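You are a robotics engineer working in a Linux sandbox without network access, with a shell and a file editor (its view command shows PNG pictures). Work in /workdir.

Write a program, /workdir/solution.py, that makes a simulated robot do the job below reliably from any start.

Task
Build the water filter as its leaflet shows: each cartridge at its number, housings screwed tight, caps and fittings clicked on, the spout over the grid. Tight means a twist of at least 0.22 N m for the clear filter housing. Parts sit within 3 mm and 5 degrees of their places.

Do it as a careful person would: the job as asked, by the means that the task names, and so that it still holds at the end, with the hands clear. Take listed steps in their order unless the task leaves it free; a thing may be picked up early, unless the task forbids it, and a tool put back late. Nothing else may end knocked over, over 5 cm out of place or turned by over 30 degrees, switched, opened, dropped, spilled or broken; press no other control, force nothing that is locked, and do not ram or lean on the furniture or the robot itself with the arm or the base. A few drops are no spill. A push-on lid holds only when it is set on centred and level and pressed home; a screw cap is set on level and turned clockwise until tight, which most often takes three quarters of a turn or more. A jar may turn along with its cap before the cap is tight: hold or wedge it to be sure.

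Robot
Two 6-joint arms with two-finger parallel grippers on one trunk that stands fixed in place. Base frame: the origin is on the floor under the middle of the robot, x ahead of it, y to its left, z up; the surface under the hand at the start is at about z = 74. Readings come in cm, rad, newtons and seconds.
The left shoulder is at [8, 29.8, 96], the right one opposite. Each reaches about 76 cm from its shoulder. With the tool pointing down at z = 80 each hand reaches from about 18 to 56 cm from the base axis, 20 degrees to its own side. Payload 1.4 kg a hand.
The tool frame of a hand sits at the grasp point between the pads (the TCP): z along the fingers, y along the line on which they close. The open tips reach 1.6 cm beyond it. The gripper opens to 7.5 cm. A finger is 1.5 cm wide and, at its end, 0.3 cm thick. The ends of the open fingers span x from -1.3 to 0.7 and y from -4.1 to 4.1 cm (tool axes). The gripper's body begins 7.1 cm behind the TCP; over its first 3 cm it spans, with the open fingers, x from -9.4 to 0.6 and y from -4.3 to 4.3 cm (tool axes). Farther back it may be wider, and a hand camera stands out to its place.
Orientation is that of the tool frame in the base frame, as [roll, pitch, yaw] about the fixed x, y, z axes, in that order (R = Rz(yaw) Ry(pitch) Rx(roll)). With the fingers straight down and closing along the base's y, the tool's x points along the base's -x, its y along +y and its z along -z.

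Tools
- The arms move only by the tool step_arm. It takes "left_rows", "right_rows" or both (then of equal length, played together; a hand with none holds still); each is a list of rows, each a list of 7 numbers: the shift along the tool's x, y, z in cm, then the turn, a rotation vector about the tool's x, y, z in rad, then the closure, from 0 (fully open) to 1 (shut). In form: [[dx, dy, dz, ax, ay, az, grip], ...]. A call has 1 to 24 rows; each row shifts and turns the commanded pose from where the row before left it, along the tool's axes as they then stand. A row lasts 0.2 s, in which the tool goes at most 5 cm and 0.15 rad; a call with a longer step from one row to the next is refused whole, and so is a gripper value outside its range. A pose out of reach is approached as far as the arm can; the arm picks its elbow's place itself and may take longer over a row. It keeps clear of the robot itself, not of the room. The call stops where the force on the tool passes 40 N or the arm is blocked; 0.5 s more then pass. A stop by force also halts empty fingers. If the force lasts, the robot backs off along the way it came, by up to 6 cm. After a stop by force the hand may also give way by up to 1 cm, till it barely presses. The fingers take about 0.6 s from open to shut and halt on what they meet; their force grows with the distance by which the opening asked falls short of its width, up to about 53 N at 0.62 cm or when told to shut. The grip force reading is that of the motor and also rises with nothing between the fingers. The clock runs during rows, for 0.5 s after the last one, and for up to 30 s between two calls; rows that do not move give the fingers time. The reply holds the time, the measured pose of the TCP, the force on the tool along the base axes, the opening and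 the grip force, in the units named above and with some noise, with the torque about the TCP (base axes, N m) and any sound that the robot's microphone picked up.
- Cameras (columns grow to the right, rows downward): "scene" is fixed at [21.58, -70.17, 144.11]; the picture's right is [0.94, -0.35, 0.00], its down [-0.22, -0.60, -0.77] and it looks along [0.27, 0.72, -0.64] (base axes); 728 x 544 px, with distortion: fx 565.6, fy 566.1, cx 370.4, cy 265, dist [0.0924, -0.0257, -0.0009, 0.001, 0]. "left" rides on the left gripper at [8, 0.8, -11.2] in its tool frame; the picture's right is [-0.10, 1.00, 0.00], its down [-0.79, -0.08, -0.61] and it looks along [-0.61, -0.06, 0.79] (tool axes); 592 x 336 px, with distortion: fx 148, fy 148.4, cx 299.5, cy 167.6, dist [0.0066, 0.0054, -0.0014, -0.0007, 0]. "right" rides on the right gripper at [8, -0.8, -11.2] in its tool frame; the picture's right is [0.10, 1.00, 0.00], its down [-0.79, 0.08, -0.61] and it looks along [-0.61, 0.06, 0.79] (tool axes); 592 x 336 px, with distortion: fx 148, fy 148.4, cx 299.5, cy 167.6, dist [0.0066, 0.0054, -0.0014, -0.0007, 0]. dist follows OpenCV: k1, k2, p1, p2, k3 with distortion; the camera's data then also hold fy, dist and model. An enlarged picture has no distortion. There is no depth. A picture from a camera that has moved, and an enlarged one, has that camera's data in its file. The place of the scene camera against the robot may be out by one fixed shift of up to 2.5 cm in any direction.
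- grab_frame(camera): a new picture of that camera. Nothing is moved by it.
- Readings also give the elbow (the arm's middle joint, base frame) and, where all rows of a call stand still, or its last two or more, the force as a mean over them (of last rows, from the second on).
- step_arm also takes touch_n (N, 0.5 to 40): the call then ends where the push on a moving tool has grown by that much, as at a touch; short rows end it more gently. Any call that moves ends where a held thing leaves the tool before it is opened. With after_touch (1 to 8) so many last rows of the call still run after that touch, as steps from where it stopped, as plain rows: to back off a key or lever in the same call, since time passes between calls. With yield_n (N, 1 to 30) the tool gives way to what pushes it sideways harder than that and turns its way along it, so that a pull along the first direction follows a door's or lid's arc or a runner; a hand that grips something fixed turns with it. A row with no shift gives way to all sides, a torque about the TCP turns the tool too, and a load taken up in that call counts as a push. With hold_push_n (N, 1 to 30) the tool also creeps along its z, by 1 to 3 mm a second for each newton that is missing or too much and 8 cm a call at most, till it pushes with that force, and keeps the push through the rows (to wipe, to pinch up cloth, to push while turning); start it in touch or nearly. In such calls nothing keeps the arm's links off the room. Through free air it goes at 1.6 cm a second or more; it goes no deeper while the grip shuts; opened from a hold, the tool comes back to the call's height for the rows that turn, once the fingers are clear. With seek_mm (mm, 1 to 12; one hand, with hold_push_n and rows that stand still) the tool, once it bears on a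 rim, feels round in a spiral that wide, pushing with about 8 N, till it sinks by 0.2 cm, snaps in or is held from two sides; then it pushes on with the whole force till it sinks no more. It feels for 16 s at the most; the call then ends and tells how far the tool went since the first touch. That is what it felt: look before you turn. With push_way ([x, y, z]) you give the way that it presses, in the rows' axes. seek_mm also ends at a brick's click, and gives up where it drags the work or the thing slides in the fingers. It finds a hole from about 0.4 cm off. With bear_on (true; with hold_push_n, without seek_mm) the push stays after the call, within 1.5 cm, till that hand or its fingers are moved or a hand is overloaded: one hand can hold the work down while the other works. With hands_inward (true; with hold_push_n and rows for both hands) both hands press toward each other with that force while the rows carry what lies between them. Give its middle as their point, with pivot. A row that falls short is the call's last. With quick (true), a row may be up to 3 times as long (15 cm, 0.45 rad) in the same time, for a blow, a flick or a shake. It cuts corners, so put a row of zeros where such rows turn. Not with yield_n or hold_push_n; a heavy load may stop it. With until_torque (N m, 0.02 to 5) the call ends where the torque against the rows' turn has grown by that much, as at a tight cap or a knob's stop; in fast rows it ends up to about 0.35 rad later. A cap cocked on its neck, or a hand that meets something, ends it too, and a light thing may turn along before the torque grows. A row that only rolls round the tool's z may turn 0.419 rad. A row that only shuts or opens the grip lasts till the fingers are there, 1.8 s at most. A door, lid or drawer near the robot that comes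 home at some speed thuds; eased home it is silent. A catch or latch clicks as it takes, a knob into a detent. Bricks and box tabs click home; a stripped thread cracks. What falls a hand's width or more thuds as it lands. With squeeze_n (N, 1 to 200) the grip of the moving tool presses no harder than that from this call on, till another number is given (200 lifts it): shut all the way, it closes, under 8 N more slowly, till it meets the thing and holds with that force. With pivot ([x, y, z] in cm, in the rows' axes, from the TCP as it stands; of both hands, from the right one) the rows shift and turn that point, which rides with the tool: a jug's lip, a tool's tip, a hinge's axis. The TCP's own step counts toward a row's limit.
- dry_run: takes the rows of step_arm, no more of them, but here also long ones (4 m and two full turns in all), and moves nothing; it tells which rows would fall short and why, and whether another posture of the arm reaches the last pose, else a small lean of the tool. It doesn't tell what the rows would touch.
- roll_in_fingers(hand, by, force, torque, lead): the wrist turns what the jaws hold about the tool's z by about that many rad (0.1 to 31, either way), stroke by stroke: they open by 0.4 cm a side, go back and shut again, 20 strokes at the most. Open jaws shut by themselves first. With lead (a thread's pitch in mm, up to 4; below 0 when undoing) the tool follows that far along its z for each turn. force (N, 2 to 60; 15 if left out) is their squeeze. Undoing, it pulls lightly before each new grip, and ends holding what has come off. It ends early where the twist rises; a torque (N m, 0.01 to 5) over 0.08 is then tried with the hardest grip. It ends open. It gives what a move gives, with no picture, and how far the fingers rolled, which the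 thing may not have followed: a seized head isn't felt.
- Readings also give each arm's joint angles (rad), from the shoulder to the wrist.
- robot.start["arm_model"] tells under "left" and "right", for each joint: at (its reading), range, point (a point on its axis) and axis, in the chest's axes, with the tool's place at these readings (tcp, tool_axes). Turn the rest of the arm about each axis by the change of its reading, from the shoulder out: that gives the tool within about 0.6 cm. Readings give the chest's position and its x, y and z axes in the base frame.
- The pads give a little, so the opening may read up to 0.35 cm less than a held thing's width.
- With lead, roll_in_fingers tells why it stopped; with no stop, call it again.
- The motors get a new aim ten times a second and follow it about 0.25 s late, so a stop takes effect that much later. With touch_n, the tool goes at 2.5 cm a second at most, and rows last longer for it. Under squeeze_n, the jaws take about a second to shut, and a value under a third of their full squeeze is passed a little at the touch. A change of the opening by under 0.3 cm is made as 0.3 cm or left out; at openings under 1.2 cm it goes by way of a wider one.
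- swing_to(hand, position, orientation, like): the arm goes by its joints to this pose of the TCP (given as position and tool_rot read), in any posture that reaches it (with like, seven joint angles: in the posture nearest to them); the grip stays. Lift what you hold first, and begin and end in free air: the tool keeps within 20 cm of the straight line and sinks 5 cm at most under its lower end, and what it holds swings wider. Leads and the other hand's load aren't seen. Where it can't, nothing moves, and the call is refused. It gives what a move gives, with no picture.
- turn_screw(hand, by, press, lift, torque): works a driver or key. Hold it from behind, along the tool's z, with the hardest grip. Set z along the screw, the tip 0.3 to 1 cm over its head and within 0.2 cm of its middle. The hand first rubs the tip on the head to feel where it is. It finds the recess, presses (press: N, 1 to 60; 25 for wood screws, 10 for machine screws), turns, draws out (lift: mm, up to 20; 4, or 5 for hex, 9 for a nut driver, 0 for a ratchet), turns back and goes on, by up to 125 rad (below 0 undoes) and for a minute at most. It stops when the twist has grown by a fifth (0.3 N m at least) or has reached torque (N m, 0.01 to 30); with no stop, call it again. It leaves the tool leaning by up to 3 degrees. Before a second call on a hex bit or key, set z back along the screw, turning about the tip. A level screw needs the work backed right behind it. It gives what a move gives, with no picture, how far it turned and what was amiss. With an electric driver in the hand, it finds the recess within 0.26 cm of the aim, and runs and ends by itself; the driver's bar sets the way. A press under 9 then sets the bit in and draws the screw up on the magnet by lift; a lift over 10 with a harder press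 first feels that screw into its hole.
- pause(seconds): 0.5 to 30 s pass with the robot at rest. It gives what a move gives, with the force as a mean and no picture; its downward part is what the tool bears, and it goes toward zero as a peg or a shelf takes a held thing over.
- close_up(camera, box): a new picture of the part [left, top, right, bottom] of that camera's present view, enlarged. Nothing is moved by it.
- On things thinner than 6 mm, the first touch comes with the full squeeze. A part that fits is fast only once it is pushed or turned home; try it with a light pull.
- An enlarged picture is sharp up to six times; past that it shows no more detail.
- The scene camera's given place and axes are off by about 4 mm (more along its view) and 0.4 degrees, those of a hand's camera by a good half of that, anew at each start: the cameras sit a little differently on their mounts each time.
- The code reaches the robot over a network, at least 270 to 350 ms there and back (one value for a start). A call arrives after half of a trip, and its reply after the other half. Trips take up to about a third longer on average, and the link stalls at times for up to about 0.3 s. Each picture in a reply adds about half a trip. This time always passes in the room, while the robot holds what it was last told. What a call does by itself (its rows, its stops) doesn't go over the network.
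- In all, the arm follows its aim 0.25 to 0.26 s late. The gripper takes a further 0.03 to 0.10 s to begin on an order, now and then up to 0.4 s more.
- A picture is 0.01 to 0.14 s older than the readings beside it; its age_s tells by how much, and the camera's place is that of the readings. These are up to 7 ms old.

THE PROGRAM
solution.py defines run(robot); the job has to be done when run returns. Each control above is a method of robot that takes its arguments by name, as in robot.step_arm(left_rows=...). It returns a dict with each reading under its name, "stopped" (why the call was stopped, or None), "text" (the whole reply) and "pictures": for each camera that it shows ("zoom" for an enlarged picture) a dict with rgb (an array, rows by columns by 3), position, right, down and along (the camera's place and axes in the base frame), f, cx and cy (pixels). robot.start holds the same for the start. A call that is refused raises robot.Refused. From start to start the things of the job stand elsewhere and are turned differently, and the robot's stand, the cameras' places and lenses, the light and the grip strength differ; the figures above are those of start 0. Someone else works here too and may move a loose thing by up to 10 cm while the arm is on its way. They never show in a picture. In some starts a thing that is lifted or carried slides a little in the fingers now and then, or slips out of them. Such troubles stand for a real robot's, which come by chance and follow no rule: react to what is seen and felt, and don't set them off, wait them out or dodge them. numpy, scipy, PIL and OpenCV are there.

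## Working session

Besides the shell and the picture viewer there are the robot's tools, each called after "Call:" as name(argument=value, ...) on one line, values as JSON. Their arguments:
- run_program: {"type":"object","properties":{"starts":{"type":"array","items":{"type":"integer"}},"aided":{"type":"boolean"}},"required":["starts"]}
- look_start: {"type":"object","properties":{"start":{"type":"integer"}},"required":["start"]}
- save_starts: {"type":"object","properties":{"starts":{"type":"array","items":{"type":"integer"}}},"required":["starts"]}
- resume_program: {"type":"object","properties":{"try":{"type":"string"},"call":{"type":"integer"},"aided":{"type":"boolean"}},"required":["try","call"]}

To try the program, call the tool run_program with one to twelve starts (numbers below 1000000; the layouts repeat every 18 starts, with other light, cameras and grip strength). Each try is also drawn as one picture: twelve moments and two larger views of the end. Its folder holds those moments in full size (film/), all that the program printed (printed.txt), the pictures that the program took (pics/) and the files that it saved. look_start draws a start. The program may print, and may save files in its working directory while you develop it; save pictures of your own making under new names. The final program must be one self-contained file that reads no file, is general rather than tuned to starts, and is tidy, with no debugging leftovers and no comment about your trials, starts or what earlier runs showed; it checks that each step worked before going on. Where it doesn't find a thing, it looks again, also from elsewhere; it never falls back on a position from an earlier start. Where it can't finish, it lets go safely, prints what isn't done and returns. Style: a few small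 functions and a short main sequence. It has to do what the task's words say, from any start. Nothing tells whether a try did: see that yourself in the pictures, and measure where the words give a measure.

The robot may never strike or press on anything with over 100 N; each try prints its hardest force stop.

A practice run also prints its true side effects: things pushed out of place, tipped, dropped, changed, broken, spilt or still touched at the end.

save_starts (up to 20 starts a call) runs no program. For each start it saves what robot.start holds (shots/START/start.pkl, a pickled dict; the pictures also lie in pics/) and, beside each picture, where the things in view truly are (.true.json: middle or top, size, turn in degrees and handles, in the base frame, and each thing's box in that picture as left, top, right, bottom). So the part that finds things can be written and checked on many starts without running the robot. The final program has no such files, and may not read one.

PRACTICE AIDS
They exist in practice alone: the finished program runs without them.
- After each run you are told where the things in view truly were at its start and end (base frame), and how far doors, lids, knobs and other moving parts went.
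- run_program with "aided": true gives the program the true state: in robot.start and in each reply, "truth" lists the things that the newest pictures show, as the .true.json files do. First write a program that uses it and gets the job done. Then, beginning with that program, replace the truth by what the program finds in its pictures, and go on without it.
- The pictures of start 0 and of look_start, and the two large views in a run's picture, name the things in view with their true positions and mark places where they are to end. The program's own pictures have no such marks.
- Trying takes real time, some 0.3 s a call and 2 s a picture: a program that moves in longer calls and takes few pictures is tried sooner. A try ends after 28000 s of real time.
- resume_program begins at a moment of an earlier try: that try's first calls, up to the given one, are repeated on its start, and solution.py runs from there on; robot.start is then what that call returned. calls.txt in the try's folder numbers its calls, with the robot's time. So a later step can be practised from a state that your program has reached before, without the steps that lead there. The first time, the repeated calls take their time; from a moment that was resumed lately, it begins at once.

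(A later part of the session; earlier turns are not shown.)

```bash
cd /workdir/src; cat d_vision.py e_arm.py
```

```text
# ---------------------------------------------------------------- fitting shapes to pictures

class View:
    """A picture without distortion, the pose of its camera and the bodies that may be in the way."""

    def __init__(self, picture, camera, blockers=()):
        self.rgb, self.camera, self.blockers = picture['rgb'], camera, list(blockers)
        self.focal, self.centre = picture['f'], np.array([picture['cx'], picture['cy']])
        self.size = np.array(self.rgb.shape[1::-1])

    @cached_property
    def smooth(self):
        return cv2.GaussianBlur(np.sqrt(self.rgb + np.float32(15)), (0, 0), .8)

    @cached_property
    def tints(self):
        """Per pixel: log of red and of blue over green, and log brightness, with the table at (0, 0, 0)."""
        level = np.log(cv2.GaussianBlur(self.rgb.astype(np.float32), (0, 0), .7) + 6)
        tint = np.dstack([level[..., 0] - level[..., 1], level[..., 2] - level[..., 1], level.mean(2)])
        table = np.array([-.16, -.1, 5.05], np.float32)
        for width in (.09, .05, .03):
            near = (norm(tint[..., :2] - table[:2], axis=2) < width) & (tint[..., 2] > 4.3)
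            table = np.median(tint[near], axis=0) if near.mean() > .01 else table
        return tint - table

    def colouring(self, kind, known):
        """Two planes: how much each pixel has the kind's colour, and 0 where known bodies hide or resemble it."""
        free = np.zeros(self.rgb.shape[:2], np.uint8)
        free[1:-1, 1:-1] = 1
        for body in [*self.blockers, *known]:
            for solid in body.shape.solids:
                counts = body in self.blockers or np.ptp(solid.points[:, 2]) > 5 or kind.resembles(solid.colour)
                if counts and (apply(inv(self.camera) @ body.frame, solid.points)[:, 2] > .5).all():
                    cv2.fillConvexPoly(free, cv2.convexHull(self.pixels(body.frame, solid.points).astype(np.int32)), 0)
        free = cv2.erode(free, np.ones((3, 3))).astype(np.float32)
        return np.dstack([kind.likeness(self.tints) * free, free])

    def pixels(self, frames, points):
        seen = apply(inv(self.camera) @ frames, points)
        return seen[..., :2] / np.maximum(seen[..., 2:], .1) * self.focal + self.centre

    def extent(self, shape, frame):
        """How large the shape shows, as far as it is in the picture."""
        at = self.pixels(frame, shape.skin)
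        return at.std(0).mean() * ((at > 3) & (at < self.size - 4)).all(1).mean() ** 3

    def among(self, bodies):
        """The same view, with more bodies in the way."""
        view = copy(self)
        view.smooth, view.blockers = self.smooth, [*self.blockers, *bodies]
        return view

    def outline(self, shape, frame):
        """The edge points of the shape that the picture should show, and their normals in the picture."""
        eye = self.camera[:3, 3]
        points, ways = shape.outline(apply(inv(frame), [eye])[0])
        at = self.pixels(frame, points)
        shown = ((at > 3) & (at < self.size - 4)).all(1)
        for body, margin in [(Body(shape, frame), -.03), *((body, .07) for body in self.blockers)]:
            shown[shown] = ~body.hides(apply(frame, points[shown]), eye, margin)
        ways = unit(self.pixels(frame, points + .01 * ways) - at)
        return points[shown], (ways[:, ::-1] * (1, -1))[shown]

    def grain(self, blur):
        """At each pixel, how strongly edges nearby run one way, as a vector of twice their normal's angle."""
        image = cv2.GaussianBlur(self.smooth, (0, 0), 1)
        gx, gy = (cv2.Sobel(image, -1, *order, scale=1 / 8) for order in ((1, 0), (0, 1)))
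        xx, yy, xy = (gx * gx).sum(2), (gy * gy).sum(2), (gx * gy).sum(2)
        return cv2.GaussianBlur(np.dstack([xx - yy, 2 * xy]) / (xx + yy + .06)[..., None], (0, 0), blur)

    def edges_near(self, at, normals, reach):
        """For each pixel the offset along its normal to the likeliest edge within reach, and a weight."""
        steps = np.arange(-reach - 1, reach + 2)
        lines = at[:, None] + normals[:, None] * steps[:, None]
        profile = sum(sample(self.smooth, lines + (normals[:, ::-1] * (side, -side))[:, None]) for side in (-2, 0, 2))
        slope = norm(profile[:, 2:] - profile[:, :-2], axis=2) / 3
        left, mid, right = slope[:, :-2], slope[:, 1:-1], slope[:, 2:]
        peaks = mid * ((mid >= left) & (mid > right))
        best = np.arange(len(at)), (np.sqrt(peaks) * np.exp(-(steps[2:-2] / reach) ** 2)).argmax(1)
        shift = (left - right)[best] / np.minimum(2 * (left - 2 * mid + right)[best], -1e-6)
        return steps[2:-2][best[1]] + np.clip(shift, -1, 1), np.clip(peaks[best] / .4 - .5, 0, 1)


def sample(image, at):
    at = at.astype(np.float32)
    return cv2.remap(image, at[..., 0], at[..., 1], cv2.INTER_LINEAR, borderMode=cv2.BORDER_REPLICATE)


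class Fit:
    """A pose refined on the edges in pictures. support: the share of the outline found; certainty: its information."""

    def __init__(self, views, shape, frame, guess, spread, reaches=(7, 5, 4, 3)):
        self.frame, self.support, self.found = frame, 0, 0
        self.certainty = prior = inv(spread @ spread.T)
        for reach in reaches:
            sights = [(view, *view.outline(shape, self.frame)) for view in views]
            sights = [self.match(*sight, reach) for sight in sights if len(sight[1]) >= 12]
            if not sights:
                return
            weights = np.concatenate([sight[-1] for sight in sights])
            for _ in range(4):
                misses, slopes = map(np.concatenate, zip(*(self.misses(*sight[:-1]) for sight in sights)))
                weighted = slopes.T * weights / (1 + (3 * misses / reach) ** 2) ** 2
                self.certainty = weighted @ slopes + prior
                pull = weighted @ misses - prior @ log(inv(guess) @ self.frame)
                self.frame = self.frame @ exp(np.linalg.solve(self.certainty, pull))
        self.found = (weights * np.exp(-(misses / 1.5) ** 2)).sum()
        self.support = self.found / len(misses)

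    def match(self, view, points, normals, reach):
        at = view.pixels(self.frame, points)
        offsets, weights = view.edges_near(at, normals, reach)
        return view, points, normals, at + normals * offsets[:, None], weights

    def misses(self, view, points, normals, edges):
        """How far each point is from its edge, and how it moves toward it with a twist of the frame."""
        relative = inv(view.camera) @ self.frame
        seen = apply(relative, points)
        pull = np.c_[normals, -(normals * seen[:, :2]).sum(1) / seen[:, 2]] * view.focal / seen[:, 2:]
        pull = pull @ relative[:3, :3]
        return ((edges - view.pixels(self.frame, points)) * normals).sum(1), np.c_[pull, np.cross(points, pull)]


def locate(views, shape, guess, spread):
    """The best fit of the shape near the guess; spread holds the twists by which the guess may be out."""
    fits = [Fit(views, shape, guess, guess, spread)]
    frames, marks = guess @ exp(RANDOM.normal(size=(1500, spread.shape[1])) @ spread.T), []
    for view in views:
        points, normals = view.outline(shape, guess)
        if len(points) >= 12:
            some = RANDOM.permutation(len(points))[:150]
            nx, ny = normals[some].T
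            blur = view.pixels(frames, points[some]).std(0).mean()
            marks.append((view, points[some], np.c_[nx * nx - ny * ny, 2 * nx * ny], blur))
    if marks:
        for coarseness, keep, size in ((1 / 7, 10, .4), (0, 6, .15)):
            grains = [view.grain(max(2, blur * coarseness)) for view, _, _, blur in marks]

            def score(trials):
                return sum((sample(grain, view.pixels(trials, points)) * doubled).sum((1, 2))
                           for grain, (view, points, doubled, _) in zip(grains, marks))

            frames, _ = climb(score, frames[np.argsort(-score(frames))[:keep]], spread * size, rounds=4)
        fits += [Fit(views, shape, frame, guess, spread) for frame in frames[:3]]
    return max(fits, key=lambda fit: fit.found * fit.support)
# ---------------------------------------------------------------- an arm and its camera

FULL_OPENING = 7.5
FRICTION = np.array([.001, .003, .003, .009, .009, .009])  # how far each joint trails its command
STIFFNESS = np.array([300, 450, 290, 25, 13, 9])  # N m per rad
SCENE_VIEW = [0, 0, 728, 544]
TABLE_VIEW = [152, 0, 448, 168]  # the part of a hand's picture that the gripper leaves free


def camera_pose(picture):
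    axes = Rotation.from_matrix(np.array([picture[key] for key in ('right', 'down', 'along')]).T)
    return pose(picture['position'], axes.as_rotvec())


class Camera:
    """lens holds the data of the camera's whole picture, and camera its pose."""

    def close_up(self, box):
        return self.robot.close_up(camera=self.name, box=[int(edge) for edge in box])['pictures']['zoom']

    def zoom(self, points, margin, blockers=()):
        """A picture enlarged on these points."""
        wide = View(self.lens, self.camera)
        seen = apply(inv(self.camera), points)
        at = wide.pixels(np.eye(4), points)[seen[:, 2] > 3]
        if not ((at > 0) & (at < wide.size)).all(1).any():
            raise Setback('out of sight')
        pad = margin * wide.focal / max(np.median(seen[:, 2]), 5)
        low, high = np.maximum(at.min(0) - pad, 0), np.minimum(at.max(0) + pad, wide.size)
        half = wide.size * np.clip(((high - low) / wide.size).max(), 1 / 6, 1) / 2
        middle = np.clip((low + high) / 2, half, wide.size - half)
        return self.picture([*(middle - half), *(middle + half)], blockers)


class SceneCamera(Camera):
    """The fixed camera."""

    def __init__(self, robot):
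        self.robot, self.name = robot, 'scene'
        self.lens = robot.start['pictures']['scene']
        self.camera = camera_pose(self.lens)

    def picture(self, box, blockers=()):
        return View(self.close_up(box), self.camera, blockers)


class Arm(Camera):
    """An arm, commanded in true poses: its readings are corrected by what the calibration finds."""

    def __init__(self, robot, name):
        self.robot, self.name, self.side = robot, name, 1 if name == 'left' else -1
        self.offsets, self.shift = np.zeros(6), np.zeros(3)
        self.read(robot.start)
        self.aim, self.trail, self.closure = self.angles, np.zeros(6), 0.
        self.lens = robot.start['pictures'][name]
        self.mount = self.stated_mount = inv(forward(self.side, self.angles)) @ camera_pose(self.lens)
        self.parked = self.aside(.9)
        self.part = self.load = self.width = self.origin = None  # what it holds, how, and where it took it

    def read(self, reply):
        self.reply = reply
        turn = Rotation.from_euler('xyz', reply[f'{self.name}_tool_rot']).as_rotvec()
        self.note(pose(reply[f'{self.name}_position'], turn))
        self.opening = reply[f'{self.name}_gripper_width']

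    def note(self, tool):
        self.angles = inverse(self.side, tool)
        self.bent = self.angles + sag(self.side, self.angles)

    @property
    def joints(self):
        return self.bent + self.offsets

    @property
    def tool(self):
        return self.place(self.joints)

    def place(self, joints):
        return pose(self.shift) @ forward(self.side, joints)

    def solve(self, tools):
        return inverse(self.side, pose(-self.shift) @ tools)

    def room(self, joints):
        """How far the joints are from the ends of their ranges."""
        return np.minimum(joints - self.offsets - LOW, HIGH - joints + self.offsets).min(-1)

    def over(self, azimuth, radius, height, lean=0., roll=0.):
        """A tool pose given from the shoulder; azimuth and roll count outward, the fingers lean away."""
        swung = pose((6, 30 * self.side, height)) @ spin('z', azimuth * self.side) @ pose((radius, 0, 0))
        return swung @ spin('y', PI - lean) @ spin('z', roll * self.side)

    def overlook(self, x, y):
        """A tool pose high above all things, in which the camera has this point of the table in its free view."""
        ahead, outward = x - 6, y * self.side - 30
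        far = np.hypot(ahead, outward)
        lean = np.clip((far - 25) / 90, .05, .5)
        radius = np.clip(far + 8.6 + 11 * lean - 37 * np.tan(lean + .27), 20, 52)
        return self.over(np.arctan2(outward, ahead), radius, 102, lean)

    def aside(self, azimuth):
        """A tool pose out of the other arm's way, in sight of the base."""
        return self.over(azimuth, 22, 102, .15, azimuth + .4)

    def step(self, rows, **options):
        """Plays the rows; gives why they were stopped, or None."""
        rows = [[*map(float, row), self.closure] for row in rows]
        self.read(self.robot.step_arm(**{f'{self.name}_rows': rows}, **options))
        return self.reply['stopped']

    def play(self, aims, **options):
        """Commands these joint angles one after another, from the first, which is the present command."""
        tools = forward(self.side, aims)
        stopped = self.step(log(inv(tools[:-1]) @ tools[1:]), **options)
        self.aim, self.trail = (self.angles, np.zeros(6)) if stopped else (aims[-1], self.trail)
        return stopped

    def follow(self, path, speed=1., **options):
        """Moves through these joint angles, easing in and out and making up for the joints' friction."""
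        path = np.vstack([self.joints, path])
        fine = np.vstack([path[:1]] + [np.linspace(a, b, 9)[1:] for a, b in zip(path, path[1:])])
        tools = forward(self.side, fine)
        steps = log(inv(tools[:-1]) @ tools[1:])
        way = np.r_[0, np.maximum(norm(steps[:, :3], axis=1) / 4.2, norm(steps[:, 3:], axis=1) / .115).cumsum()]
        count = int(1.45 * way[-1] / speed) + 2
        if count > 24:
            half = np.searchsorted(way, way[-1] / 2).clip(1, len(way) - 2)
            return self.follow(fine[1:half + 1], speed, **options) or self.follow(fine[half + 1:], speed, **options)
        times = np.linspace(0, 1, count + 1)
        eased = way[-1] * (times / 4 + 3 / 8 * (1 - np.cos(PI * times)))
        goals = np.array([np.interp(eased, way, joint) for joint in fine.T]).T
        goals -= np.outer(times, sag(self.side, fine[-1]) - sag(self.side, fine[0]))
        aims, trail = [np.clip(self.aim, self.angles - FRICTION - .01, self.angles + FRICTION + .01)], self.trail
        for change in np.diff(goals, axis=0):
            before, trail = trail, np.clip(trail + 5 * change, -FRICTION, FRICTION)
            aims.append(aims[-1] + change + trail - before)
        self.trail = trail
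        before = self.joints; stopped = self.play(aims, **options); note_move(self, before, fine[-1], trail, count, options, stopped); return stopped  # dev
        return self.play(aims, **options)

    def line(self, tool, speed=.5, **options):
        """Moves the tool straight to a pose."""
        motion = log(inv(self.tool) @ tool)
        path = self.solve(self.tool @ exp(np.outer(np.linspace(0, 1, 6)[1:], motion)))
        if self.room(path).min() < -.06:
            raise Setback('out of reach')
        return self.follow(path, speed, **options)

    def reach(self, tool, **options):
        """Moves the tool straight to a pose, and again while the soft joints leave it short."""
        for _ in range(3):
            stopped = self.line(tool, **options)
            if self.miss(tool) < .22:
                break
        return stopped

    def miss(self, tool):
        """How far the tool is from a pose, in cm, counting a turn as the way that it makes at 8 cm."""
        motion = log(inv(self.tool) @ tool)
        return max(norm(motion[:3]), 8 * norm(motion[3:]))

    def update_part(self):
        """Moves the held part's pose along with the tool."""
        if self.part:
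            self.part.frame = self.tool @ self.load

    def update_load(self):
        """Takes from the held part's pose how it sits in the fingers."""
        if self.part:
            self.load = inv(self.tool) @ self.part.frame

    def centre(self, goal):
        """Brings the load's foot over a point, by the two joints with the least friction."""
        joints = np.eye(6)[[0, 2]]
        for attempt in range(8):
            here = (self.tool @ self.load)[:3, 3]
            if norm((goal - here)[:2]) < .05 + attempt / 100:
                break
            slopes = ((self.place(self.joints + 1e-3 * joints) @ self.load)[:, :3, 3] - here).T / 1e-3
            aims = self.aim, self.aim + np.linalg.solve(slopes[:2], (goal - here)[:2]) * (.9, .6) @ joints
            self.play(aims)

    def bearing(self, force):
        """The options that keep the tool pressed down with this force."""
        return dict(hold_push_n=force, push_way=(-forward(self.side, self.angles)[2, :3]).tolist())

    def seek(self):
        """Feels round for the hole on whose rim the load stands."""
        self.step(np.zeros((3, 6)), seek_mm=3, **self.bearing(8))
        self.aim, self.trail = self.angles, np.zeros(6)

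    def push(self, force):
        """Pushes the load, which touches its seat, straight down and eases off; gives the force that was felt.

        Each joint is commanded beyond its angle by what its share of the force takes, so that no force goes sideways.
        """
        heights = (self.place(self.joints + 1e-3 * np.eye(7, 6, -1)) @ self.load)[:, 2, 3]
        per_newton = 10 * (heights[0] - heights[1:]) / STIFFNESS
        start = self.aim
        aim, felt = start + self.solve(raised(self.tool, -.2)) - self.joints, 0
        for _ in range(4):
            aim = aim + .7 * (force + 1 - felt) * per_newton
            stopped = self.play(np.linspace(self.aim, aim, 6))
            felt = self.reply[f'{self.name}_ft_force'][2]
            say('   push', self.reply[f'{self.name}_ft_force'], (self.tool @ self.load)[:3, 3], stopped)  # dev
            if stopped or felt > force - 2:
                break
        if not stopped:
            self.play(np.linspace(self.aim, start, 6))
        return felt

    def twist(self, frame, angle):
        """Strains clockwise about the upright axis of a frame and eases off; gives the torque that was felt."""
        start = self.aim
        turned = self.solve(frame @ spin('z', -angle) @ inv(frame) @ self.tool)
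        self.play(np.linspace(start, start + turned - self.joints, 4))
        self.step(np.zeros((2, 6)))
        force, torque = (self.reply[f'{self.name}_ft_{what}'] for what in ('force', 'torque'))
        felt = torque[2] + np.cross((self.tool - frame)[:3, 3] / 100, force)[2]
        self.play(np.linspace(self.aim, start, 3))
        return felt

    def grip(self, opening, squeeze=200):
        self.closure = float(np.clip(1 - opening / FULL_OPENING, 0, 1))
        self.step(np.zeros((1, 6)), squeeze_n=squeeze)

    @property
    def camera(self):
        return self.tool @ self.mount

    def hand(self):
        """The bodies of the gripper as its camera sees them."""
        fingers = [Body(FINGERS[side], self.tool @ pose((0, side * self.opening / 2, 0))) for side in (-1, 1)]
        return fingers + [Body(PALM, self.tool)]

    def limbs(self, joints):
        frames = pose(self.shift) @ np.array(links(self.side, joints))
        return [Body(shape, frames[link]) for link, shape in LIMBS.items()] + [Body(PALM, frames[-1])]

    def picture(self, box, blockers=()):
        picture = self.close_up(box)
        self.note(camera_pose(picture) @ inv(self.stated_mount))
        return View(picture, self.camera, [*self.hand(), *blockers])

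    def find_fingers(self):
        """Corrects the camera's place on the gripper by where it sees the open fingers."""
        view = self.picture([180, 110, 420, 246])
        view.blockers = self.hand()[2:]
        fit = locate([view], OPEN_JAWS, self.tool, doubt(self.mount, .25, .005))
        return inv(fit.frame) @ self.camera if fit.support > .4 else None
```

```bash
cd /workdir/src; cat f_finding.py g_calibration.py h_planning.py
```

```text
# ---------------------------------------------------------------- finding things

CONVINCING = .23  # the merit of a fit that needs no second search


def resting(kind, frame, shift, turn):
    """The twists by which a thing that rests on something may be off this pose."""
    upright = inv(frame) @ pose(apply(frame, [kind.middle])[0])
    return doubt(upright, (shift, shift, .1 + 4 * kind.wobble), (kind.wobble, kind.wobble, turn))


def guesses(kind, colourings, base, low, high):
    """Poses in which the kind's colour, as all views see it, fills its shape and fades round it."""
    cell = max(.25, (np.prod(high - low) / 3e5) ** (1 / 3))
    grid = np.stack(np.meshgrid(*(np.arange(a, b, cell) for a, b in zip(low, high)), indexing='ij'), -1)
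    total = sum(sample(colouring, view.pixels(np.eye(4), grid.reshape(len(grid), -1, 3)))
                for view, colouring in colourings.items())
    volume = (total[..., 0] / (total[..., 1] + .5)).reshape(grid.shape[:3])

    def score(frames):
        inside, around = (ndimage.map_coordinates(volume, (apply(frames, points) - low).T / cell, order=1)
                          for points in kind.probes)
        return inside.mean(0) - 2 * (around ** 2.5).mean(0)

    stride = max(1, int(kind.radius / 6 / cell))
    heat = ndimage.uniform_filter(volume.max(2), int(1.5 * kind.radius / cell))[::stride, ::stride]
    places = grid[::stride, ::stride, 0].reshape(-1, 3)[np.argsort(-heat, None)[:1200]]
    places[:, 2] = TABLE + BASE_HEIGHT * over_base(base, places)
    found = []
    for rest in kind.rests:
        turns = [0] if len(kind.twins) > 2 and abs(rest[2, 2]) > .9 else circle(24)
        frames = (pose(places)[:, None] @ spin('z', turns) @ rest).reshape(-1, 4, 4)
        frames = distinct(kind, frames[np.argsort(-score(frames))[:300]], kind.radius / 3, 14)
        found += zip(*climb(score, frames, np.array([resting(kind, f, cell * stride, .1) for f in frames]), 4, 30))
    return distinct(kind, [frame for frame, _ in sorted(found, key=lambda pair: -pair[1])], .5, 30)


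def distinct(kind, frames, gap, count):
    """The first of these poses that are at least gap apart."""
    frames, chosen = np.array(frames), []
    while len(frames) and len(chosen) < count:
        chosen.append(frames[0])
        frames = frames[kind.apart(frames[0], frames) > gap]
    return np.array(chosen)


def overlap(kind, frame, colourings):
    """How much more of its colour there is within the thing's silhouette at this pose than round it, up to 1."""
    body, within, around = Body(kind, frame), np.array([0., 5.]), np.array([0., 5.])
    points = apply(frame, np.random.default_rng(0).uniform(kind.low - 1.2, kind.high + 1.2, (500, 3)))
    for view in best_views(kind, frame, colourings):
        eye = view.camera[:3, 3]
        inside, near = (body.hides(2 * points - eye, eye, margin) for margin in (0, 1))
        values = sample(colourings[view], view.pixels(np.eye(4), points[None]))[0]
        within += inside @ values + (0, .1 * inside.sum())
        around += (near & ~inside) @ values
    within, around = within[0] / within[1], around[0] / around[1]
    return max(within - around, 0) / (within + .25)


def best_views(kind, frame, views):
    return sorted(views, key=lambda view: -view.extent(kind, frame))[:4]


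def find(kind, views, known, middle, reach):
    """The best fit of a thing of this kind within reach of a point of the table, apart from the known bodies.

    The first of those is the base.
    """
    height = min(apply(kind.rests, kind.points)[..., 2].max() + BASE_HEIGHT, 13)
    colourings = {view: view.colouring(kind, known) for view in views}

    def fitted(frame):
        chosen = [view.among(known) for view in best_views(kind, frame, views)]
        spread = resting(kind, frame, .3 + kind.radius / 25, .1)
        each = [locate(some, kind, frame, spread) for some in ([chosen] if len(views) > 2 else zip(chosen))]
        fit = max(each, key=lambda fit: fit.found * fit.support)
        fit.support, fit.overlap = np.mean([fit.support for fit in each]), overlap(kind, fit.frame, colourings)
        free = gaps(apply(fit.frame, kind.skin)[:, None], 0, known, TABLE - 1) > 0
        fit.merit = fit.support * fit.overlap * free.mean()
        return fit

    fits = []
    while len(fits) < 10 and not any(fit.merit > CONVINCING for fit in fits):
        frames = guesses(kind, colourings, known[0].frame, np.r_[middle - reach, TABLE - 1],
                         np.r_[middle + reach, TABLE + height + 1.5])
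        frames = sorted(frames, key=lambda frame: -overlap(kind, frame, colourings))
        upright = [frame for frame in frames if frame[2, 2] > .9]
        fits += map(fitted, distinct(kind, frames[:4] + upright[:1] + frames[4:], .8, 5))
        best = max(fits, key=lambda fit: fit.merit).frame
        pivot = pose(Body(kind, best).middle)
        fits.append(fitted(pivot @ spin('z', PI) @ inv(pivot) @ best))
    return max(fits, key=lambda fit: fit.merit)


def find_all(kinds, views, base, ghosts):
    """A pose for each of these things; doubtful ones are looked for again once the others are known."""
    bodies, merits = {}, {}
    for index, kind in [*enumerate(kinds)] * 2:
        if merits.get(index, 0) < CONVINCING:
            bodies.pop(index, None)
            known = [base, *bodies.values(), *(ghost for ghost in ghosts if ghost.shape is kind)]
            fit = find(kind, views, known, base.frame[:2, 3] + (1, 3), np.array((27, 47)))
            bodies[index], merits[index] = Body(kind, fit.frame), fit.merit
            say('  stock', kind.name, bodies[index].middle.round(), 'up', fit.frame[2, 2], fit.support, fit.overlap)  # dev
    return [bodies[index].frame for index in range(len(kinds))]
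# ---------------------------------------------------------------- calibration

def find_base(camera, box, base, reach, blockers=()):
    """The pose in which a roughly calibrated camera sees the base, within reach of where it is thought; or None."""
    view = camera.picture(box)
    tint = view.tints
    white = (norm(tint[..., :2] - (.16, .1), axis=2) < .08) & (tint[..., 2] > -.1)
    white = cv2.GaussianBlur(white.astype(np.float32), (0, 0), 3)
    inner = np.array([(x, y, 0) for x in np.linspace(-7.5, 7.5, 6) for y in np.linspace(-12, 12, 8)])
    outer = np.array([(x, y, 0) for x in np.linspace(-12, 12, 7) for y in np.linspace(-16, 16, 9)
                      if abs(x) > 11 or abs(y) > 15])

    def score(frames):
        return sample(white, view.pixels(frames, inner)).mean(1) - sample(white, view.pixels(frames, outer)).mean(1)

    shifts = pose([(x, y, 0) for x in range(-reach, reach + 1, 2) for y in range(-reach, reach + 1, 2)])
    frames = (base.frame @ shifts[:, None] @ spin('z', np.linspace(-.6, .6, 7))).reshape(-1, 4, 4)
    frames, _ = climb(score, frames[np.argsort(-score(frames))[:40:5]], doubt(np.eye(4), (1, 1, 0), (0, 0, .1)))
    for frame in (frames[0], base.frame, *frames[1:4]):
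        spread = np.hstack([doubt(inv(frame) @ camera.camera, 1, 4.5 / camera.lens['f']), doubt(np.eye(4), 1, .04)])
        close = camera.zoom(apply(frame, base.shape.points), 3, blockers)
        fit = locate([close], base.shape, frame, spread)
        fit = locate([close], base.shape, fit.frame, spread / 3)
        trace('find base', fit, [close], base.shape, frame)  # dev
        if fit.support > .5 and fit.found > 200:
            return fit.frame
    return None


def sight_base(arm, base, shift, turn):
    """What one picture of the base tells about the arm: its angles, the base from the camera, and a weight."""
    view = arm.zoom(apply(base, BASE.points), 1 + 2 * shift)
    wrist = inv(base) @ arm.tool @ pose((-4, 0, -15))
    spread = doubt(wrist, shift, turn)
    fit = locate([view], BASE, base, spread)
    fit = fit if fit.support > .6 else locate([view], BASE, fit.frame, spread / 2)
    if fit.support < .55 or fit.found < 200:
        return None
    play = doubt(wrist, .08, .004)
    return arm, arm.bent, inv(arm.camera) @ fit.frame, inv(np.linalg.cholesky(9 * inv(fit.certainty) + play @ play.T))


def adjust(arms, mounts, sights, base):
    """Sets the joint offsets, shoulder shift and camera mount that bring all sights to one base; gives that."""
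    likely = np.r_[9, 9, 1, np.tile([.02, .02, .02, .05, .04, .04, .4, .3, .3, .05, .05, .1, .004, .004, .004], 2)]

    def misses(values):
        frame = pose((*values[:2], 0)) @ base @ spin('z', values[2])
        out = [values / likely]
        for arm, own in zip(arms, values[3:].reshape(2, -1)):
            arm.offsets, arm.shift, arm.mount = own[:6], own[6:9], mounts[arm] @ exp(own[9:])
            mine = [sight[1:] for sight in sights if sight[0] is arm]
            if mine:
                angles, seen, weights = map(np.array, zip(*mine))
                error = log(inv(frame) @ arm.place(angles + arm.offsets) @ arm.mount @ seen)
                out.append((weights @ error[..., None]).ravel())
        return np.concatenate(out)

    values = least_squares(misses, np.zeros(len(likely)), x_scale=likely, loss='soft_l1', f_scale=3).x
    misses(values)
    return pose((*values[:2], 0)) @ base @ spin('z', values[2])


def calibrate(arms):
    """Finds the base, and calibrates both arms by looking at it from several postures; gives the base's pose."""
    base, sights, mounts = None, [], {arm: arm.mount for arm in arms}
    for arm in arms:
        arm.grip(FULL_OPENING)
        arm.follow([arm.solve(arm.over(arm.joints[0] * arm.side, 26, 103, .15))])
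    for arm in arms:
        arm.follow([arm.solve(arm.parked)])
    for arm in arms:
        for x, y in [(46, 3) if base is None else base[:2, 3], (38, 10), (38, -8), (56, -8), (56, 10)]:
            arm.follow([arm.solve(arm.overlook(x, y))])
            mount = arm.find_fingers()
            arm.mount = mounts[arm] = mounts[arm] if mount is None else mount
            seen = find_base(arm, [130, 0, 470, 193], Body(BASE, pose((48, 0, TABLE + BASE_HEIGHT))), 22)
            if seen is not None:
                break
        else:
            raise Setback('the base is not found')
        sights.append(sight_base(arm, seen, .2, .01))
        base = adjust(arms, mounts, [s for s in sights if s], level(seen, TABLE + BASE_HEIGHT) if base is None else base)
        for joints in calibration_postures(arm, base):
            arm.follow([joints])
            sights.append(sight_base(arm, base, .5, .025))
            base = adjust(arms, mounts, [s for s in sights if s], base)
        arm.follow([arm.solve(arm.parked)])
    say('sights', [s is not None for s in sights].count(True), base[:2, 3], log(base)[5])  # dev
    return base


def calibration_postures(arm, base):
    """Varied postures above all parts, in which the base lies in the free part of the picture."""
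    count = 4000
    tools = np.array([arm.over(*values) for values in RANDOM.uniform((-1.1, 26, 96, 0, 0), (0, 52, 102, .8, 0), (400, 5))])
    tools = (tools[:, None] @ exp(RANDOM.uniform(-1, 1, (400, count // 400, 6)) * (0, 0, 0, .5, 0, 1.4))).reshape(-1, 4, 4)
    joints = arm.solve(tools)
    at = View(arm.lens, np.eye(4)).pixels(inv(tools @ arm.mount) @ base, [(0, 0, 0)])[:, 0]
    behind = apply(inv(base), tools[:, :3, 3])[:, 0] > 0
    joints = joints[(arm.room(joints) > .1) & (abs(at - (300, 95)) < (70, 30)).all(1) & ~behind]
    chosen = [arm.joints]
    while len(chosen) < 6 and len(joints):
        chosen.append(joints[norm(joints[:, None] - chosen, axis=2).min(1).argmax()])
    return sorted(chosen[1:], key=lambda angles: angles[5])
# ---------------------------------------------------------------- keeping clear

def gripper_balls():
    """Balls that fill the gripper: centre, radius with a margin, and the side of the finger that each rides on."""
    balls = [(x, y, -8.6, 1.5, 0) for x in (-7.9, -5.6, -3.2, -.9) for y in (-3.1, -1, 1, 3.1)]
    balls += [(-4.4, 0, -12, 3.2, 0), (-4.4, 0, -15.5, 4, 0), (-4.4, 0, -19.5, 4.5, 0),
              (1.5, 0, -13, 1.4, 0), (5, 0, -13, 1.4, 0), (8.6, .5, -12, 2, 0), (8.6, -.5, -12, 2, 0)]
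    for z in (1.4, .7, -.1, -1, -2, -3.1, -4.3, -5.6):
        back, thick = (np.interp(-z, -FINGER_SECTIONS[:, 0], FINGER_SECTIONS[:, i]) for i in (1, 2))
        balls += [(x, side * thick / 2, z, thick / 2, side) for side in (-1, 1)
                  for x in np.linspace(back + thick / 2, .63 - thick / 2, 3 if z > -.5 else 5)]
    balls = np.array(balls)
    return balls[:, :3], balls[:, 3] + .03 * norm(balls[:, :3] - (0, 0, 1.4), axis=1), balls[:, 4]


BALLS, BALL_RADII, BALL_SIDES = gripper_balls()
SLACK = 1.3  # by how much the fingers open wider than the thing between them


def gaps(points, radii, bodies, floor=TABLE):
    """For each set of balls, its distance from the table and the bodies, up to 3 cm."""
    flat, radii = points.reshape(-1, 3), np.broadcast_to(radii, points.shape[:-1]).ravel()
    gap = np.minimum(flat[:, 2] - floor - radii, 3)
    for body in bodies:
        corners = apply(body.frame, body.shape.skin)
        near = np.flatnonzero(flat[:, 2] - radii < corners[:, 2].max() + 3.5)
        near = near[norm(flat[near] - body.middle, axis=1) - radii[near] < body.shape.radius + 3]
        gap[near] = np.minimum(gap[near], body.shape.distance(apply(inv(body.frame), flat[near])) - radii[near])
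    return gap.reshape(points.shape[:-1]).min(-1)


def clearance(tools, openings, bodies, floor=TABLE):
    """The gripper's distance from the table and the bodies at these poses."""
    balls = BALLS + np.multiply.outer(np.multiply.outer(openings, BALL_SIDES / 2), (0, 1, 0))
    return gaps(apply(tools, balls), BALL_RADII, bodies, floor)


def freedom(arm, tools, openings, bodies):
    """The clearance, counting the trunk too, which the arm keeps off by its own readings."""
    read = forward(arm.side, arm.solve(tools) - arm.offsets)
    return np.minimum(clearance(tools, openings, bodies), clearance(read, openings, [TRUNK], -np.inf))


def backed(tools, distance=4):
    """The poses from which the open fingers come to these: up and back."""
    return pose(distance * unit(UP - tools[..., :3, 2])) @ tools


def travel(arm, tool, bodies, speed=1.):
    """Moves to a pose, as high over the bodies as the hand and its load need."""
    ends, paths = np.array([arm.tool, tool]), []
    for height in ends[:, 2, 3].max() + np.array([0, 3, 6, 10, 14, 19, 25]):
        tops = raised(ends, height - ends[:, 2, 3])
        tops = np.clip(arm.solve(tops), LOW + arm.offsets + .04, HIGH + arm.offsets - .04)
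        corners = [arm.joints, *tops, arm.solve(tool)]
        path = np.vstack([np.linspace(a, b, 13)[1:] for a, b in zip(corners, corners[1:])])
        tools = arm.place(path)
        gap = freedom(arm, tools, arm.opening, bodies)
        if arm.part:
            gap = np.minimum(gap, gaps(apply(tools @ arm.load, arm.part.shape.skin), .3, bodies))
        away = [norm(tools[:, :3, 3] - end[:3, 3], axis=1) for end in ends]
        needed = np.minimum(np.minimum(gap[0] + .15 * away[0], gap[-1] + .15 * away[1]) - .3, 2.5)
        paths.append((min((gap - needed).min(), 0), -height, ndimage.uniform_filter1d(path, 3, 0, mode='nearest')))
        if paths[-1][0] == 0:
            break
    path = np.vstack([max(paths, key=lambda option: option[:2])[2][:-1], corners[-1]])
    if arm.follow(path, speed) or arm.miss(tool) > 3:
        raise Setback('the arm did not get there')


def viewpoints(arm, point, bodies, count):
    """Tool poses from which the camera has a free, close view of a point, from ways far apart."""
    ways = unit(RANDOM.normal(size=(3000, 3)) * (1, 1, .3) + 1.2 * UP)
    eyes = point + ways * RANDOM.uniform(21, 32, (len(ways), 1))
    turns = np.cross(UP, -ways)
    turns = unit(turns) * np.arccos(-ways[:, 2:])
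    cameras = pose(eyes, turns) @ spin('z', RANDOM.uniform(-PI, PI, len(ways))) @ spin('x', -.45)
    tools = cameras @ inv(arm.mount)
    good = np.flatnonzero((arm.room(arm.solve(tools)) > .1) & (ways[:, 2] > .55))
    good = good[freedom(arm, tools[good], FULL_OPENING, bodies) > 2.5]
    hidden = np.any([body.hides(eyes[good], point + 1.5 * UP, .5) for body in bodies], 0)
    chosen, last = [], arm.joints
    while len(chosen) < count and len(good):
        apart = np.min([np.ones(len(good))] + [norm(ways[good] - ways[i], axis=1) for i in chosen], 0)
        cost = .5 * norm(arm.solve(tools[good]) - last, axis=1) + 3 * hidden + norm(eyes[good] - point, axis=1) / 20
        chosen.append(good[(cost - 4 * np.minimum(apart, .7)).argmin()])
        last = arm.solve(tools[chosen[-1]])
    return tools[chosen]


# ---------------------------------------------------------------- choosing grasps

def tool_costs(arm, tools, widths, bodies, lift, among=True, leeway=0.):
    """How awkward these tool poses are for taking or leaving a thing; infinite where they can't be used.

    leeway: how much of the margins round the gripper may be used up.
    """
    openings = np.broadcast_to(np.minimum(widths + SLACK, FULL_OPENING), tools.shape[:-2])
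    stops = tools, backed(tools), raised(tools, lift)
    room = np.min([arm.room(arm.solve(stop)) for stop in stops], 0)
    gap = np.where((room > .04 - leeway / 10) & among, 3., -9.)
    gap[gap > 0] = clearance(tools[gap > 0], openings[gap > 0], [])
    for stop in stops:
        open_yet = gap > -leeway
        if open_yet.any():
            gap[open_yet] = np.minimum(gap[open_yet], freedom(arm, stop[open_yet], openings[open_yet], bodies))
    costs = (3 * np.maximum(1 - gap / .7, 0) ** 2 + 3 * np.maximum(1 - room / .35, 0) ** 2
             + (1 + tools[..., 2, 2]) + abs(tools[..., 2, 1]) + abs(arm.solve(tools)[..., 5]) / 5
             + norm(tools[..., :2, 3] - (6, 30 * arm.side), axis=-1) / 30)
    return np.where(gap > -leeway, costs, np.inf)


@cache
class Grasps:
    """The ways to hold a kind of thing: the tool's pose in its frame, the width held and a cost."""

    def __init__(self, kind):
        tilts = np.radians(np.arange(-133, 134, 7))
        rows = [(pose(at, (0, 0, turn)) @ spin('y', PI + tilt) @ pose((0, 0, -depth)), width, cost + .3 * depth)
                for at, turn, width, cost in PINCHES[kind] for tilt in tilts for depth in (1.1, .4)[:1 + (width > .6)]]
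        frames, widths, costs = map(np.array, zip(*rows))
        fits = clearance(frames, widths + 1, [Body(kind, pose())], -np.inf) > .2
        self.kind, self.frames, self.widths, self.costs = kind, frames[fits], widths[fits], costs[fits]

    def rate(self, arms, frame, bodies, lift, among=(True, True)):
        """The costs of the grasps on the thing at this pose, by arm, turn of the thing and grasp."""
        tools = frame @ self.kind.twins[:, None] @ self.frames
        costs = np.array([tool_costs(arm, tools, self.widths, bodies, lift, only) for arm, only in zip(arms, among)])
        usable = np.isfinite(costs).any(0)
        openings = np.broadcast_to(self.widths + SLACK, usable.shape)[usable]
        snags = [clearance(backed(tools[usable], way), openings, [Body(self.kind, frame)]) < .1 for way in (2, 4)]
        costs[:, usable] += np.where(np.any(snags, 0), np.inf, 0)
        return costs


class Hold:
    """How a thing is to be held: by which arm, with the tool at which pose in its frame, and across what width."""

    def __init__(self, arm, grasps, turn, index):
        self.arm, self.grasp, self.width = arm, grasps.kind.twins[turn] @ grasps.frames[index], grasps.widths[index]


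def cheapest(costs):
    if not np.isfinite(costs.min()):
        raise Setback('there is no way to hold it')
    return np.unravel_index(costs.argmin(), costs.shape)


def plan_hold(arms, part, bodies):
    """The easiest hold on a part where it is."""
    grasps = Grasps(part.shape)
    arm, turn, index = cheapest(grasps.rate(arms, part.frame, bodies, 0) + grasps.costs)
    return Hold(arms[arm], grasps, turn, index)


def plan_stroke(arms, part, bodies):
    """A hold on an upright part, and the angle by which it can be turned clockwise."""
    grasps = Grasps(part.shape)
    costs = grasps.rate(arms, part.frame, bodies, 0) + grasps.costs + 4 * (1 + grasps.frames[:, 2, 2])
    lengths = range(2, 11)
    length, arm, turn, index = cheapest(np.array(
        [np.max([np.roll(costs, back, 1) for back in range(length + 1)], 0) + 14 / length for length in lengths]))
    return Hold(arms[arm], grasps, turn, index), lengths[length] * 2 * PI / len(part.shape.twins)


def plan_carry(arms, part, goal, lift, bodies, stations, whim):
    """The first hold of the cheapest way to take a part to its goal, and the station to leave it at, if any.

    whim: how much the costs of the grasps are shuffled.
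    """
    grasps = Grasps(part.shape)
    own = grasps.costs + whim * RANDOM.random(len(grasps.costs))
    taking = grasps.rate(arms, part.frame, bodies, 3) + own
    first, last = taking.min(1), grasps.rate(arms, goal, bodies, lift).min(1)
    ends, totals = [None], (first + last)[None]
    for among in (np.isfinite(first) | np.isfinite(last), (True, True)):
        if totals.min() < 9 + 2 * whim + 12 * (len(ends) > 1):
            break
        ends += stations()
        costs = np.array([grasps.rate(arms, frame, bodies, 3, among).min(1) for frame in ends[len(totals):]])
        rated = costs if len(totals) == 1 else np.vstack([rated, costs])
        onward = np.full(len(rated), np.inf)
        for _ in range(3):
            holding = np.minimum(last, (rated + onward[:, None, None]).min(0)) + own
            onward = 2 + (rated + holding).min((1, 2))
        totals = first + np.vstack([last[None], rated + onward[:, None, None]])
    end, arm, index = cheapest(totals)
    say('  plan', arms[arm].name, totals.min(), first[arm, index], 'station' if end else '', 'lean', *(np.degrees(np.arccos(-(f @ grasps.frames[index])[2, 2])).round() for f in (part.frame, ends[end] if end else goal)))  # dev
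    return Hold(arms[arm], grasps, taking[arm, :, index].argmin(), index), ends[end]
```

```bash
cd /workdir/src; cat i_job.py j_bench.py
```

```text
# ---------------------------------------------------------------- the job

def round_pinches(*levels, turns=(0,)):
    return [((0, 0, height), turn, width, cost) for height, width, cost in levels for turn in turns]


PINCHES = {  # the point between the pads, the turn of the closing line about z, the width and a cost
    RING: [((0, 2.7, .3), turn, .5, 0) for turn in (0, PI)],
    **{kind: round_pinches((8.2, 3.8, 0), (6.5, 3.8, .3)) for kind in CARTRIDGES},
    CAP: round_pinches((.85, 3, 0)),
    HOUSING: round_pinches((9.8, 5.76, 0), (7.8, 5.6, .5), (5.8, 5.6, 1)),
    DISH: [((0, y, 1.1), PI / 2, 5.55, abs(y) / 4) for y in (-2, 0, 2)]
    + [((0, y, 1.1), 0, .22, 1.5) for y in (-4.14, 4.14)],
    GRID: [((0, y, 1.9), PI / 2, 4.7, abs(y) / 4) for y in (-2, 0, 2)],
    KNOB: round_pinches((1.4, 3, 0)),
    ELBOW: [((0, -.62, 2.12), turn + off, 3.44, .3) for turn in (0, PI) for off in (-.2, 0, .2)]
    + round_pinches((1.9, 2.2, 0), turns=(PI / 2, -PI / 2)) + round_pinches((.8, 2.2, .5), turns=circle(12)),
    SPOUT: round_pinches((1.6, 3.26, 0), (4.6, .96, 1), (7, .96, 1.5), turns=circle(24))}
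SURROUNDINGS = Shape(Solid('black', block(70, 20, -BASE_HEIGHT, 6, (0, -54.5, 0))),
                     Solid('black', block(70, 20, -BASE_HEIGHT, 16, (0, 59, 0))))
STOCK = [LEAFLET, CARTRIDGES[2], RING_RACK, SPOUT_RACK, *[CAP] * 3, *[HOUSING] * 3, CARTRIDGES[1], CARTRIDGES[0],
         GRID, DISH, KNOB, SPOUT, ELBOW, *[RING] * 3]  # all loose things, those that are easily found first


class Step:
    """A step of the leaflet: a part and its seat on the base.

    heights: where it is lined up on its way down; drop: how far over the seat it is let go; fastening: 'tamp',
    'click', 'screw' or None; proud, within: how high it may seem to stand before and after it is made fast.
    """

    def __init__(self, kind, at, heights, drop=0., fastening=None, proud=.3, within=.3):
        self.kind, self.seat, self.heights, self.drop = kind, pose(at), heights, drop
        self.fastening, self.proud, self.within = fastening, proud, within


STEPS = [*[Step(RING, neck, [0], 2.25, 'tamp', 1.65) for neck in NECKS],
         *[Step(kind, neck, [3.4]) for kind, neck in zip(CARTRIDGES, NECKS)],
         *[Step(CAP, (x, y, 9.6), [1.15], 0, 'click', .4, .2) for x, y, _ in NECKS],
         *[Step(HOUSING, (x, y, .57), [10.2, .7], .8, 'screw', 1.1, .35) for x, y, _ in NECKS],
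         Step(DISH, DISH_FRAME, [.8], proud=.2, within=.25), Step(GRID, (*DISH_FRAME[:2], .24), [1.75], proud=.5),
         *[Step(kind, stub, [1.8], 0, 'click', .7, .2)
           for kind, stub in ((ELBOW, ELBOW_STUB), (KNOB, KNOB_STUB), (SPOUT, SPOUT_STUB))]]


def stations(kind, base, bodies):
    """Some free places where a thing may be set down to be taken anew."""
    spots = base @ pose([(x, y, -BASE_HEIGHT) for x in range(-21, 12, 4) for y in range(-36, 37, 4)])
    spots = spots[gaps(spots[:, None, :3, 3] + 4 * UP, 0, bodies) > 2.9]
    rests = kind.rests[kind is SPOUT:]
    frames = (spots[:, None, None] @ spin('z', circle(12))[:, None] @ rests).reshape(-1, 4, 4)
    frames = RANDOM.permutation(frames)[:1000]
    frames = list(frames[gaps(apply(frames, kind.skin), 0, bodies, -np.inf) > 2][:80])
    upright = {ELBOW: (-6.8, -7.8, 0), SPOUT: SPOUT_STUB}
    if kind in upright:
        frames += list(base @ pose(upright[kind]) @ spin('z', circle(12) + RANDOM.random()))
    return frames
# ---------------------------------------------------------------- knowing where things are

class Part(Body):
    """A loose thing; sure tells whether it has been seen from close by where it is now."""
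    sure = False


class Bench:
    """The arms and cameras, the base with all that is built onto it, and the loose things."""

    def __init__(self, robot):
        self.arms, self.scene = [Arm(robot, 'left'), Arm(robot, 'right')], SceneCamera(robot)
        self.arm, self.base, self.loose, self.stock = self.arms[0], None, [], list(STOCK)

    def set_up(self):
        """Calibrates the arms and the scene camera on the base, and finds all loose things."""
        self.base = Body(BASE, calibrate(self.arms))
        for arm in self.arms:
            arm.parked = min(map(arm.aside, (.6, .9, 1.2, 1.5)), key=lambda tool: self.shade(arm, tool))
            arm.follow([arm.solve(arm.parked)])
        seen = find_base(self.scene, SCENE_VIEW, self.base, 2, self.limbs())
        if seen is not None:
            self.scene.camera = self.base.frame @ inv(seen) @ self.scene.camera
        self.take_stock()

    def shade(self, arm, tool):
        """The share of the base that an arm at this pose hides from the scene camera."""
        points, eye = apply(self.base.frame, BASE.skin), self.scene.camera[:3, 3]
        return np.any([body.hides(points, eye, 1.5) for body in arm.limbs(arm.solve(tool))], 0).mean()

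    def limbs(self, without=None):
        return [body for arm in self.arms if arm is not without for body in (*arm.hand()[:2], *arm.limbs(arm.joints))]

    def bodies(self, without=None):
        return [self.base, *(part for part in self.loose if part is not without)]

    def obstacles(self, without=None):
        return [*self.bodies(without), Body(SURROUNDINGS, self.base.frame)]

    def use(self, arm):
        """Makes this the working arm; the other one gets out of its way."""
        if arm is not self.arm:
            self.move(self.arm.parked)
        self.arm = arm

    def move(self, tool, speed=1.):
        travel(self.arm, tool, self.obstacles(self.arm.part), speed)

    def take_stock(self, ghosts=()):
        """Finds all loose things in pictures of the whole table; ghosts are things that were not really there."""
        views = []
        for arm in sorted(self.arms, key=lambda arm: arm is not self.arm):
            self.use(arm)
            for x, y in ((6, -6), (-14, -6), (-14, 12), (8, 14), (10, 30), (-2, 40), (-16, 32)):
                self.move(arm.overlook(*self.base.frame[:2, 3] + (x, y * arm.side) + RANDOM.uniform(-2, 2, 2)))
                views.append(arm.picture(TABLE_VIEW))
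        self.loose = list(map(Part, self.stock, find_all(self.stock, views, self.base, ghosts)))

    def track_base(self):
        """Notices when the base has been moved."""
        seen = find_base(self.scene, SCENE_VIEW, self.base, 10, self.limbs() + self.loose)
        if seen is not None and abs(seen[2, 3] - self.base.frame[2, 3]) < 2:
            self.move_base(level(seen, TABLE + BASE_HEIGHT))

    def move_base(self, frame):
        """Gives the base a new pose; the loose parts that stand on it go along."""
        for part in self.loose:
            if part is not self.arm.part and over_base(self.base.frame, [part.frame[:3, 3]]):
                part.frame = frame @ inv(self.base.frame) @ part.frame
        self.base.frame = frame

    def attach(self, part, seat):
        """Makes a finished part a piece of the base's shape."""
        local = seat if len(part.shape.twins) > 2 else level(inv(self.base.frame) @ part.frame, seat[2, 3])
        self.base.shape = Shape(*self.base.shape.solids, *(solid.moved(local) for solid in part.shape.solids))
        self.loose.remove(part)
        self.stock.remove(part.shape)


def inspect(bench, part):
    """Finds a part near where it was last seen, from two close views; tells whether it is there."""
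    bench.use(min(bench.arms, key=lambda arm: abs(part.middle[1] - 30 * arm.side) - 8 * (arm is bench.arm)))
    for _ in range(2):
        views, middle = [], part.middle
        for tool in viewpoints(bench.arm, middle, bench.obstacles(part), 2):
            bench.move(tool)
            views.append(bench.arm.zoom(apply(part.frame, part.shape.skin), 2.5))
        fit = find(part.shape, views, bench.bodies(part), middle[:2], part.shape.radius + 2.5)
        trace('inspect', fit, views, part.shape, part.frame)  # dev
        part.sure = fit.support > .3 and fit.overlap > .25
        part.frame = fit.frame if part.sure else part.frame
        if norm(part.middle - middle) < 2:
            break
    return part.sure


def refine(arm, views, part, shift):
    """Corrects the pose of a part that is in the arm's fingers, or else stands off its pose by about this shift."""
    wobble = part.shape.wobble
    spread = (doubt(inv(part.frame) @ arm.tool, .15, .05) if arm.part else
              doubt(inv(part.frame) @ pose(part.middle), (shift, shift, shift + 3 * wobble), (wobble, wobble, .04)))
    fits = [locate(views, part.shape, part.frame, spread)]
    if fits[0].support < .65:
        fits.append(locate(views, part.shape, part.frame, 3 * spread))
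    fit = max(fits, key=lambda fit: fit.support * fit.found)
    trace('part', fit, views, part.shape, part.frame)  # dev
    part.sure = fit.support > .35
    if not part.sure:
        raise Setback('it is not seen where it should be')
    part.frame = fit.frame
    arm.update_load()


def glance(bench, part):
    """Corrects the pose of a part that is in or near the hand, by that hand's camera."""
    arm = bench.arm
    arm.update_part()
    refine(arm, [arm.zoom(apply(part.frame, part.shape.skin), 1.5, bench.bodies(part))], part, .35)


def sight(bench, camera, part):
    """A view of a part near the base, and the pose in which that camera shows the base, or None."""
    base, foot = bench.base, part.frame[:3, 3]
    blockers = bench.bodies(part)[1:] + bench.limbs(camera)
    around = block(9, 9, -np.clip(foot[2] - base.frame[2, 3], 0, 5), 0, foot)
    views = [camera.zoom(np.vstack([apply(part.frame, part.shape.skin), around]), 0, blockers)]
    if camera is bench.arm:
        with suppress(Setback):
            views.append(camera.zoom(apply(base.frame, base.shape.skin), 0, blockers))
    for shift in (.35, 1.2):
        spread = doubt(inv(base.frame) @ pose(foot), shift, (.004, .004, shift / 20))
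        fit = locate([view.among([part]) for view in views], base.shape, base.frame, spread)
        trace(f'base by {camera.name}', fit, views, base.shape, base.frame)  # dev
        if fit.support > .45 and fit.found > 100:
            return views[0].among([Body(base.shape, fit.frame)]), fit.frame
    return views[0].among([base]), None


def second_views(bench, part, base):
    """Views of a part by the scene camera and the idle hand's, each placed so that it shows the base at this pose."""
    for camera in (bench.scene, *(arm for arm in bench.arms if arm is not bench.arm)):
        with suppress(Setback):
            view, seen = sight(bench, camera, part)
            if seen is not None and len(view.outline(part.shape, part.frame)[0]) >= 15:
                view.camera, view.blockers[-1].frame = base @ inv(seen) @ view.camera, base
                yield view


def observe(bench, part):
    """Corrects the poses of the base and of a part near it, as the working arm has to take them."""
    arm = bench.arm
    arm.update_part()
    view, seen = sight(bench, arm, part)
    if seen is not None:
        bench.move_base(level(seen, seen[2, 3]))
        return refine(arm, [view, *islice(second_views(bench, part, seen), 1)], part, .15)
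    views = list(second_views(bench, part, bench.base.frame))
    if not (views and arm.part):
        raise Setback('the base is not seen where it should be')
    refine(arm, [view], part, .15)
    fit = locate(views, part.shape, part.frame, doubt(inv(part.frame) @ pose(part.middle), (.6, .6, .25), .005))
    trace('part by others', fit, views, part.shape, part.frame)  # dev
    if fit.support < .3:
        raise Setback('it is not seen over the base')
    bench.move_base(pose((part.frame - fit.frame)[:3, 3]) @ bench.base.frame)


def misfit(bench, part, step):
    """How far a part is from its seat: sideways, in the height of its foot, and by what angle."""
    twists = log(inv(bench.base.frame @ step.seat @ step.kind.twins) @ part.frame)
    twist = twists[abs(twists[:, 5]).argmin()]
    lean = norm(twist[3:5])
    return norm(twist[:2]), abs(twist[2]) + lean * step.kind.high[0], max(lean, abs(twist[5]) * (len(twists) < 3))


def is_seated(bench, part, step):
    """Whether a part is down on its seat, though maybe not yet fast."""
    return np.less(misfit(bench, part, step), (.35, step.proud + .05, .35)).all()


def is_home(bench, part, step):
    say('  misfit', np.array(misfit(bench, part, step)) * (10, 10, 57.3))  # dev
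    return np.less(misfit(bench, part, step), (.28, step.within, .075)).all()


def check(bench, part, step):
    """Looks at a part that should be on its seat; tells whether it is."""
    part.frame = raised(level(part.frame, 0), (bench.base.frame @ step.seat)[2, 3])
    observe(bench, part)
    return is_home(bench, part, step)
```

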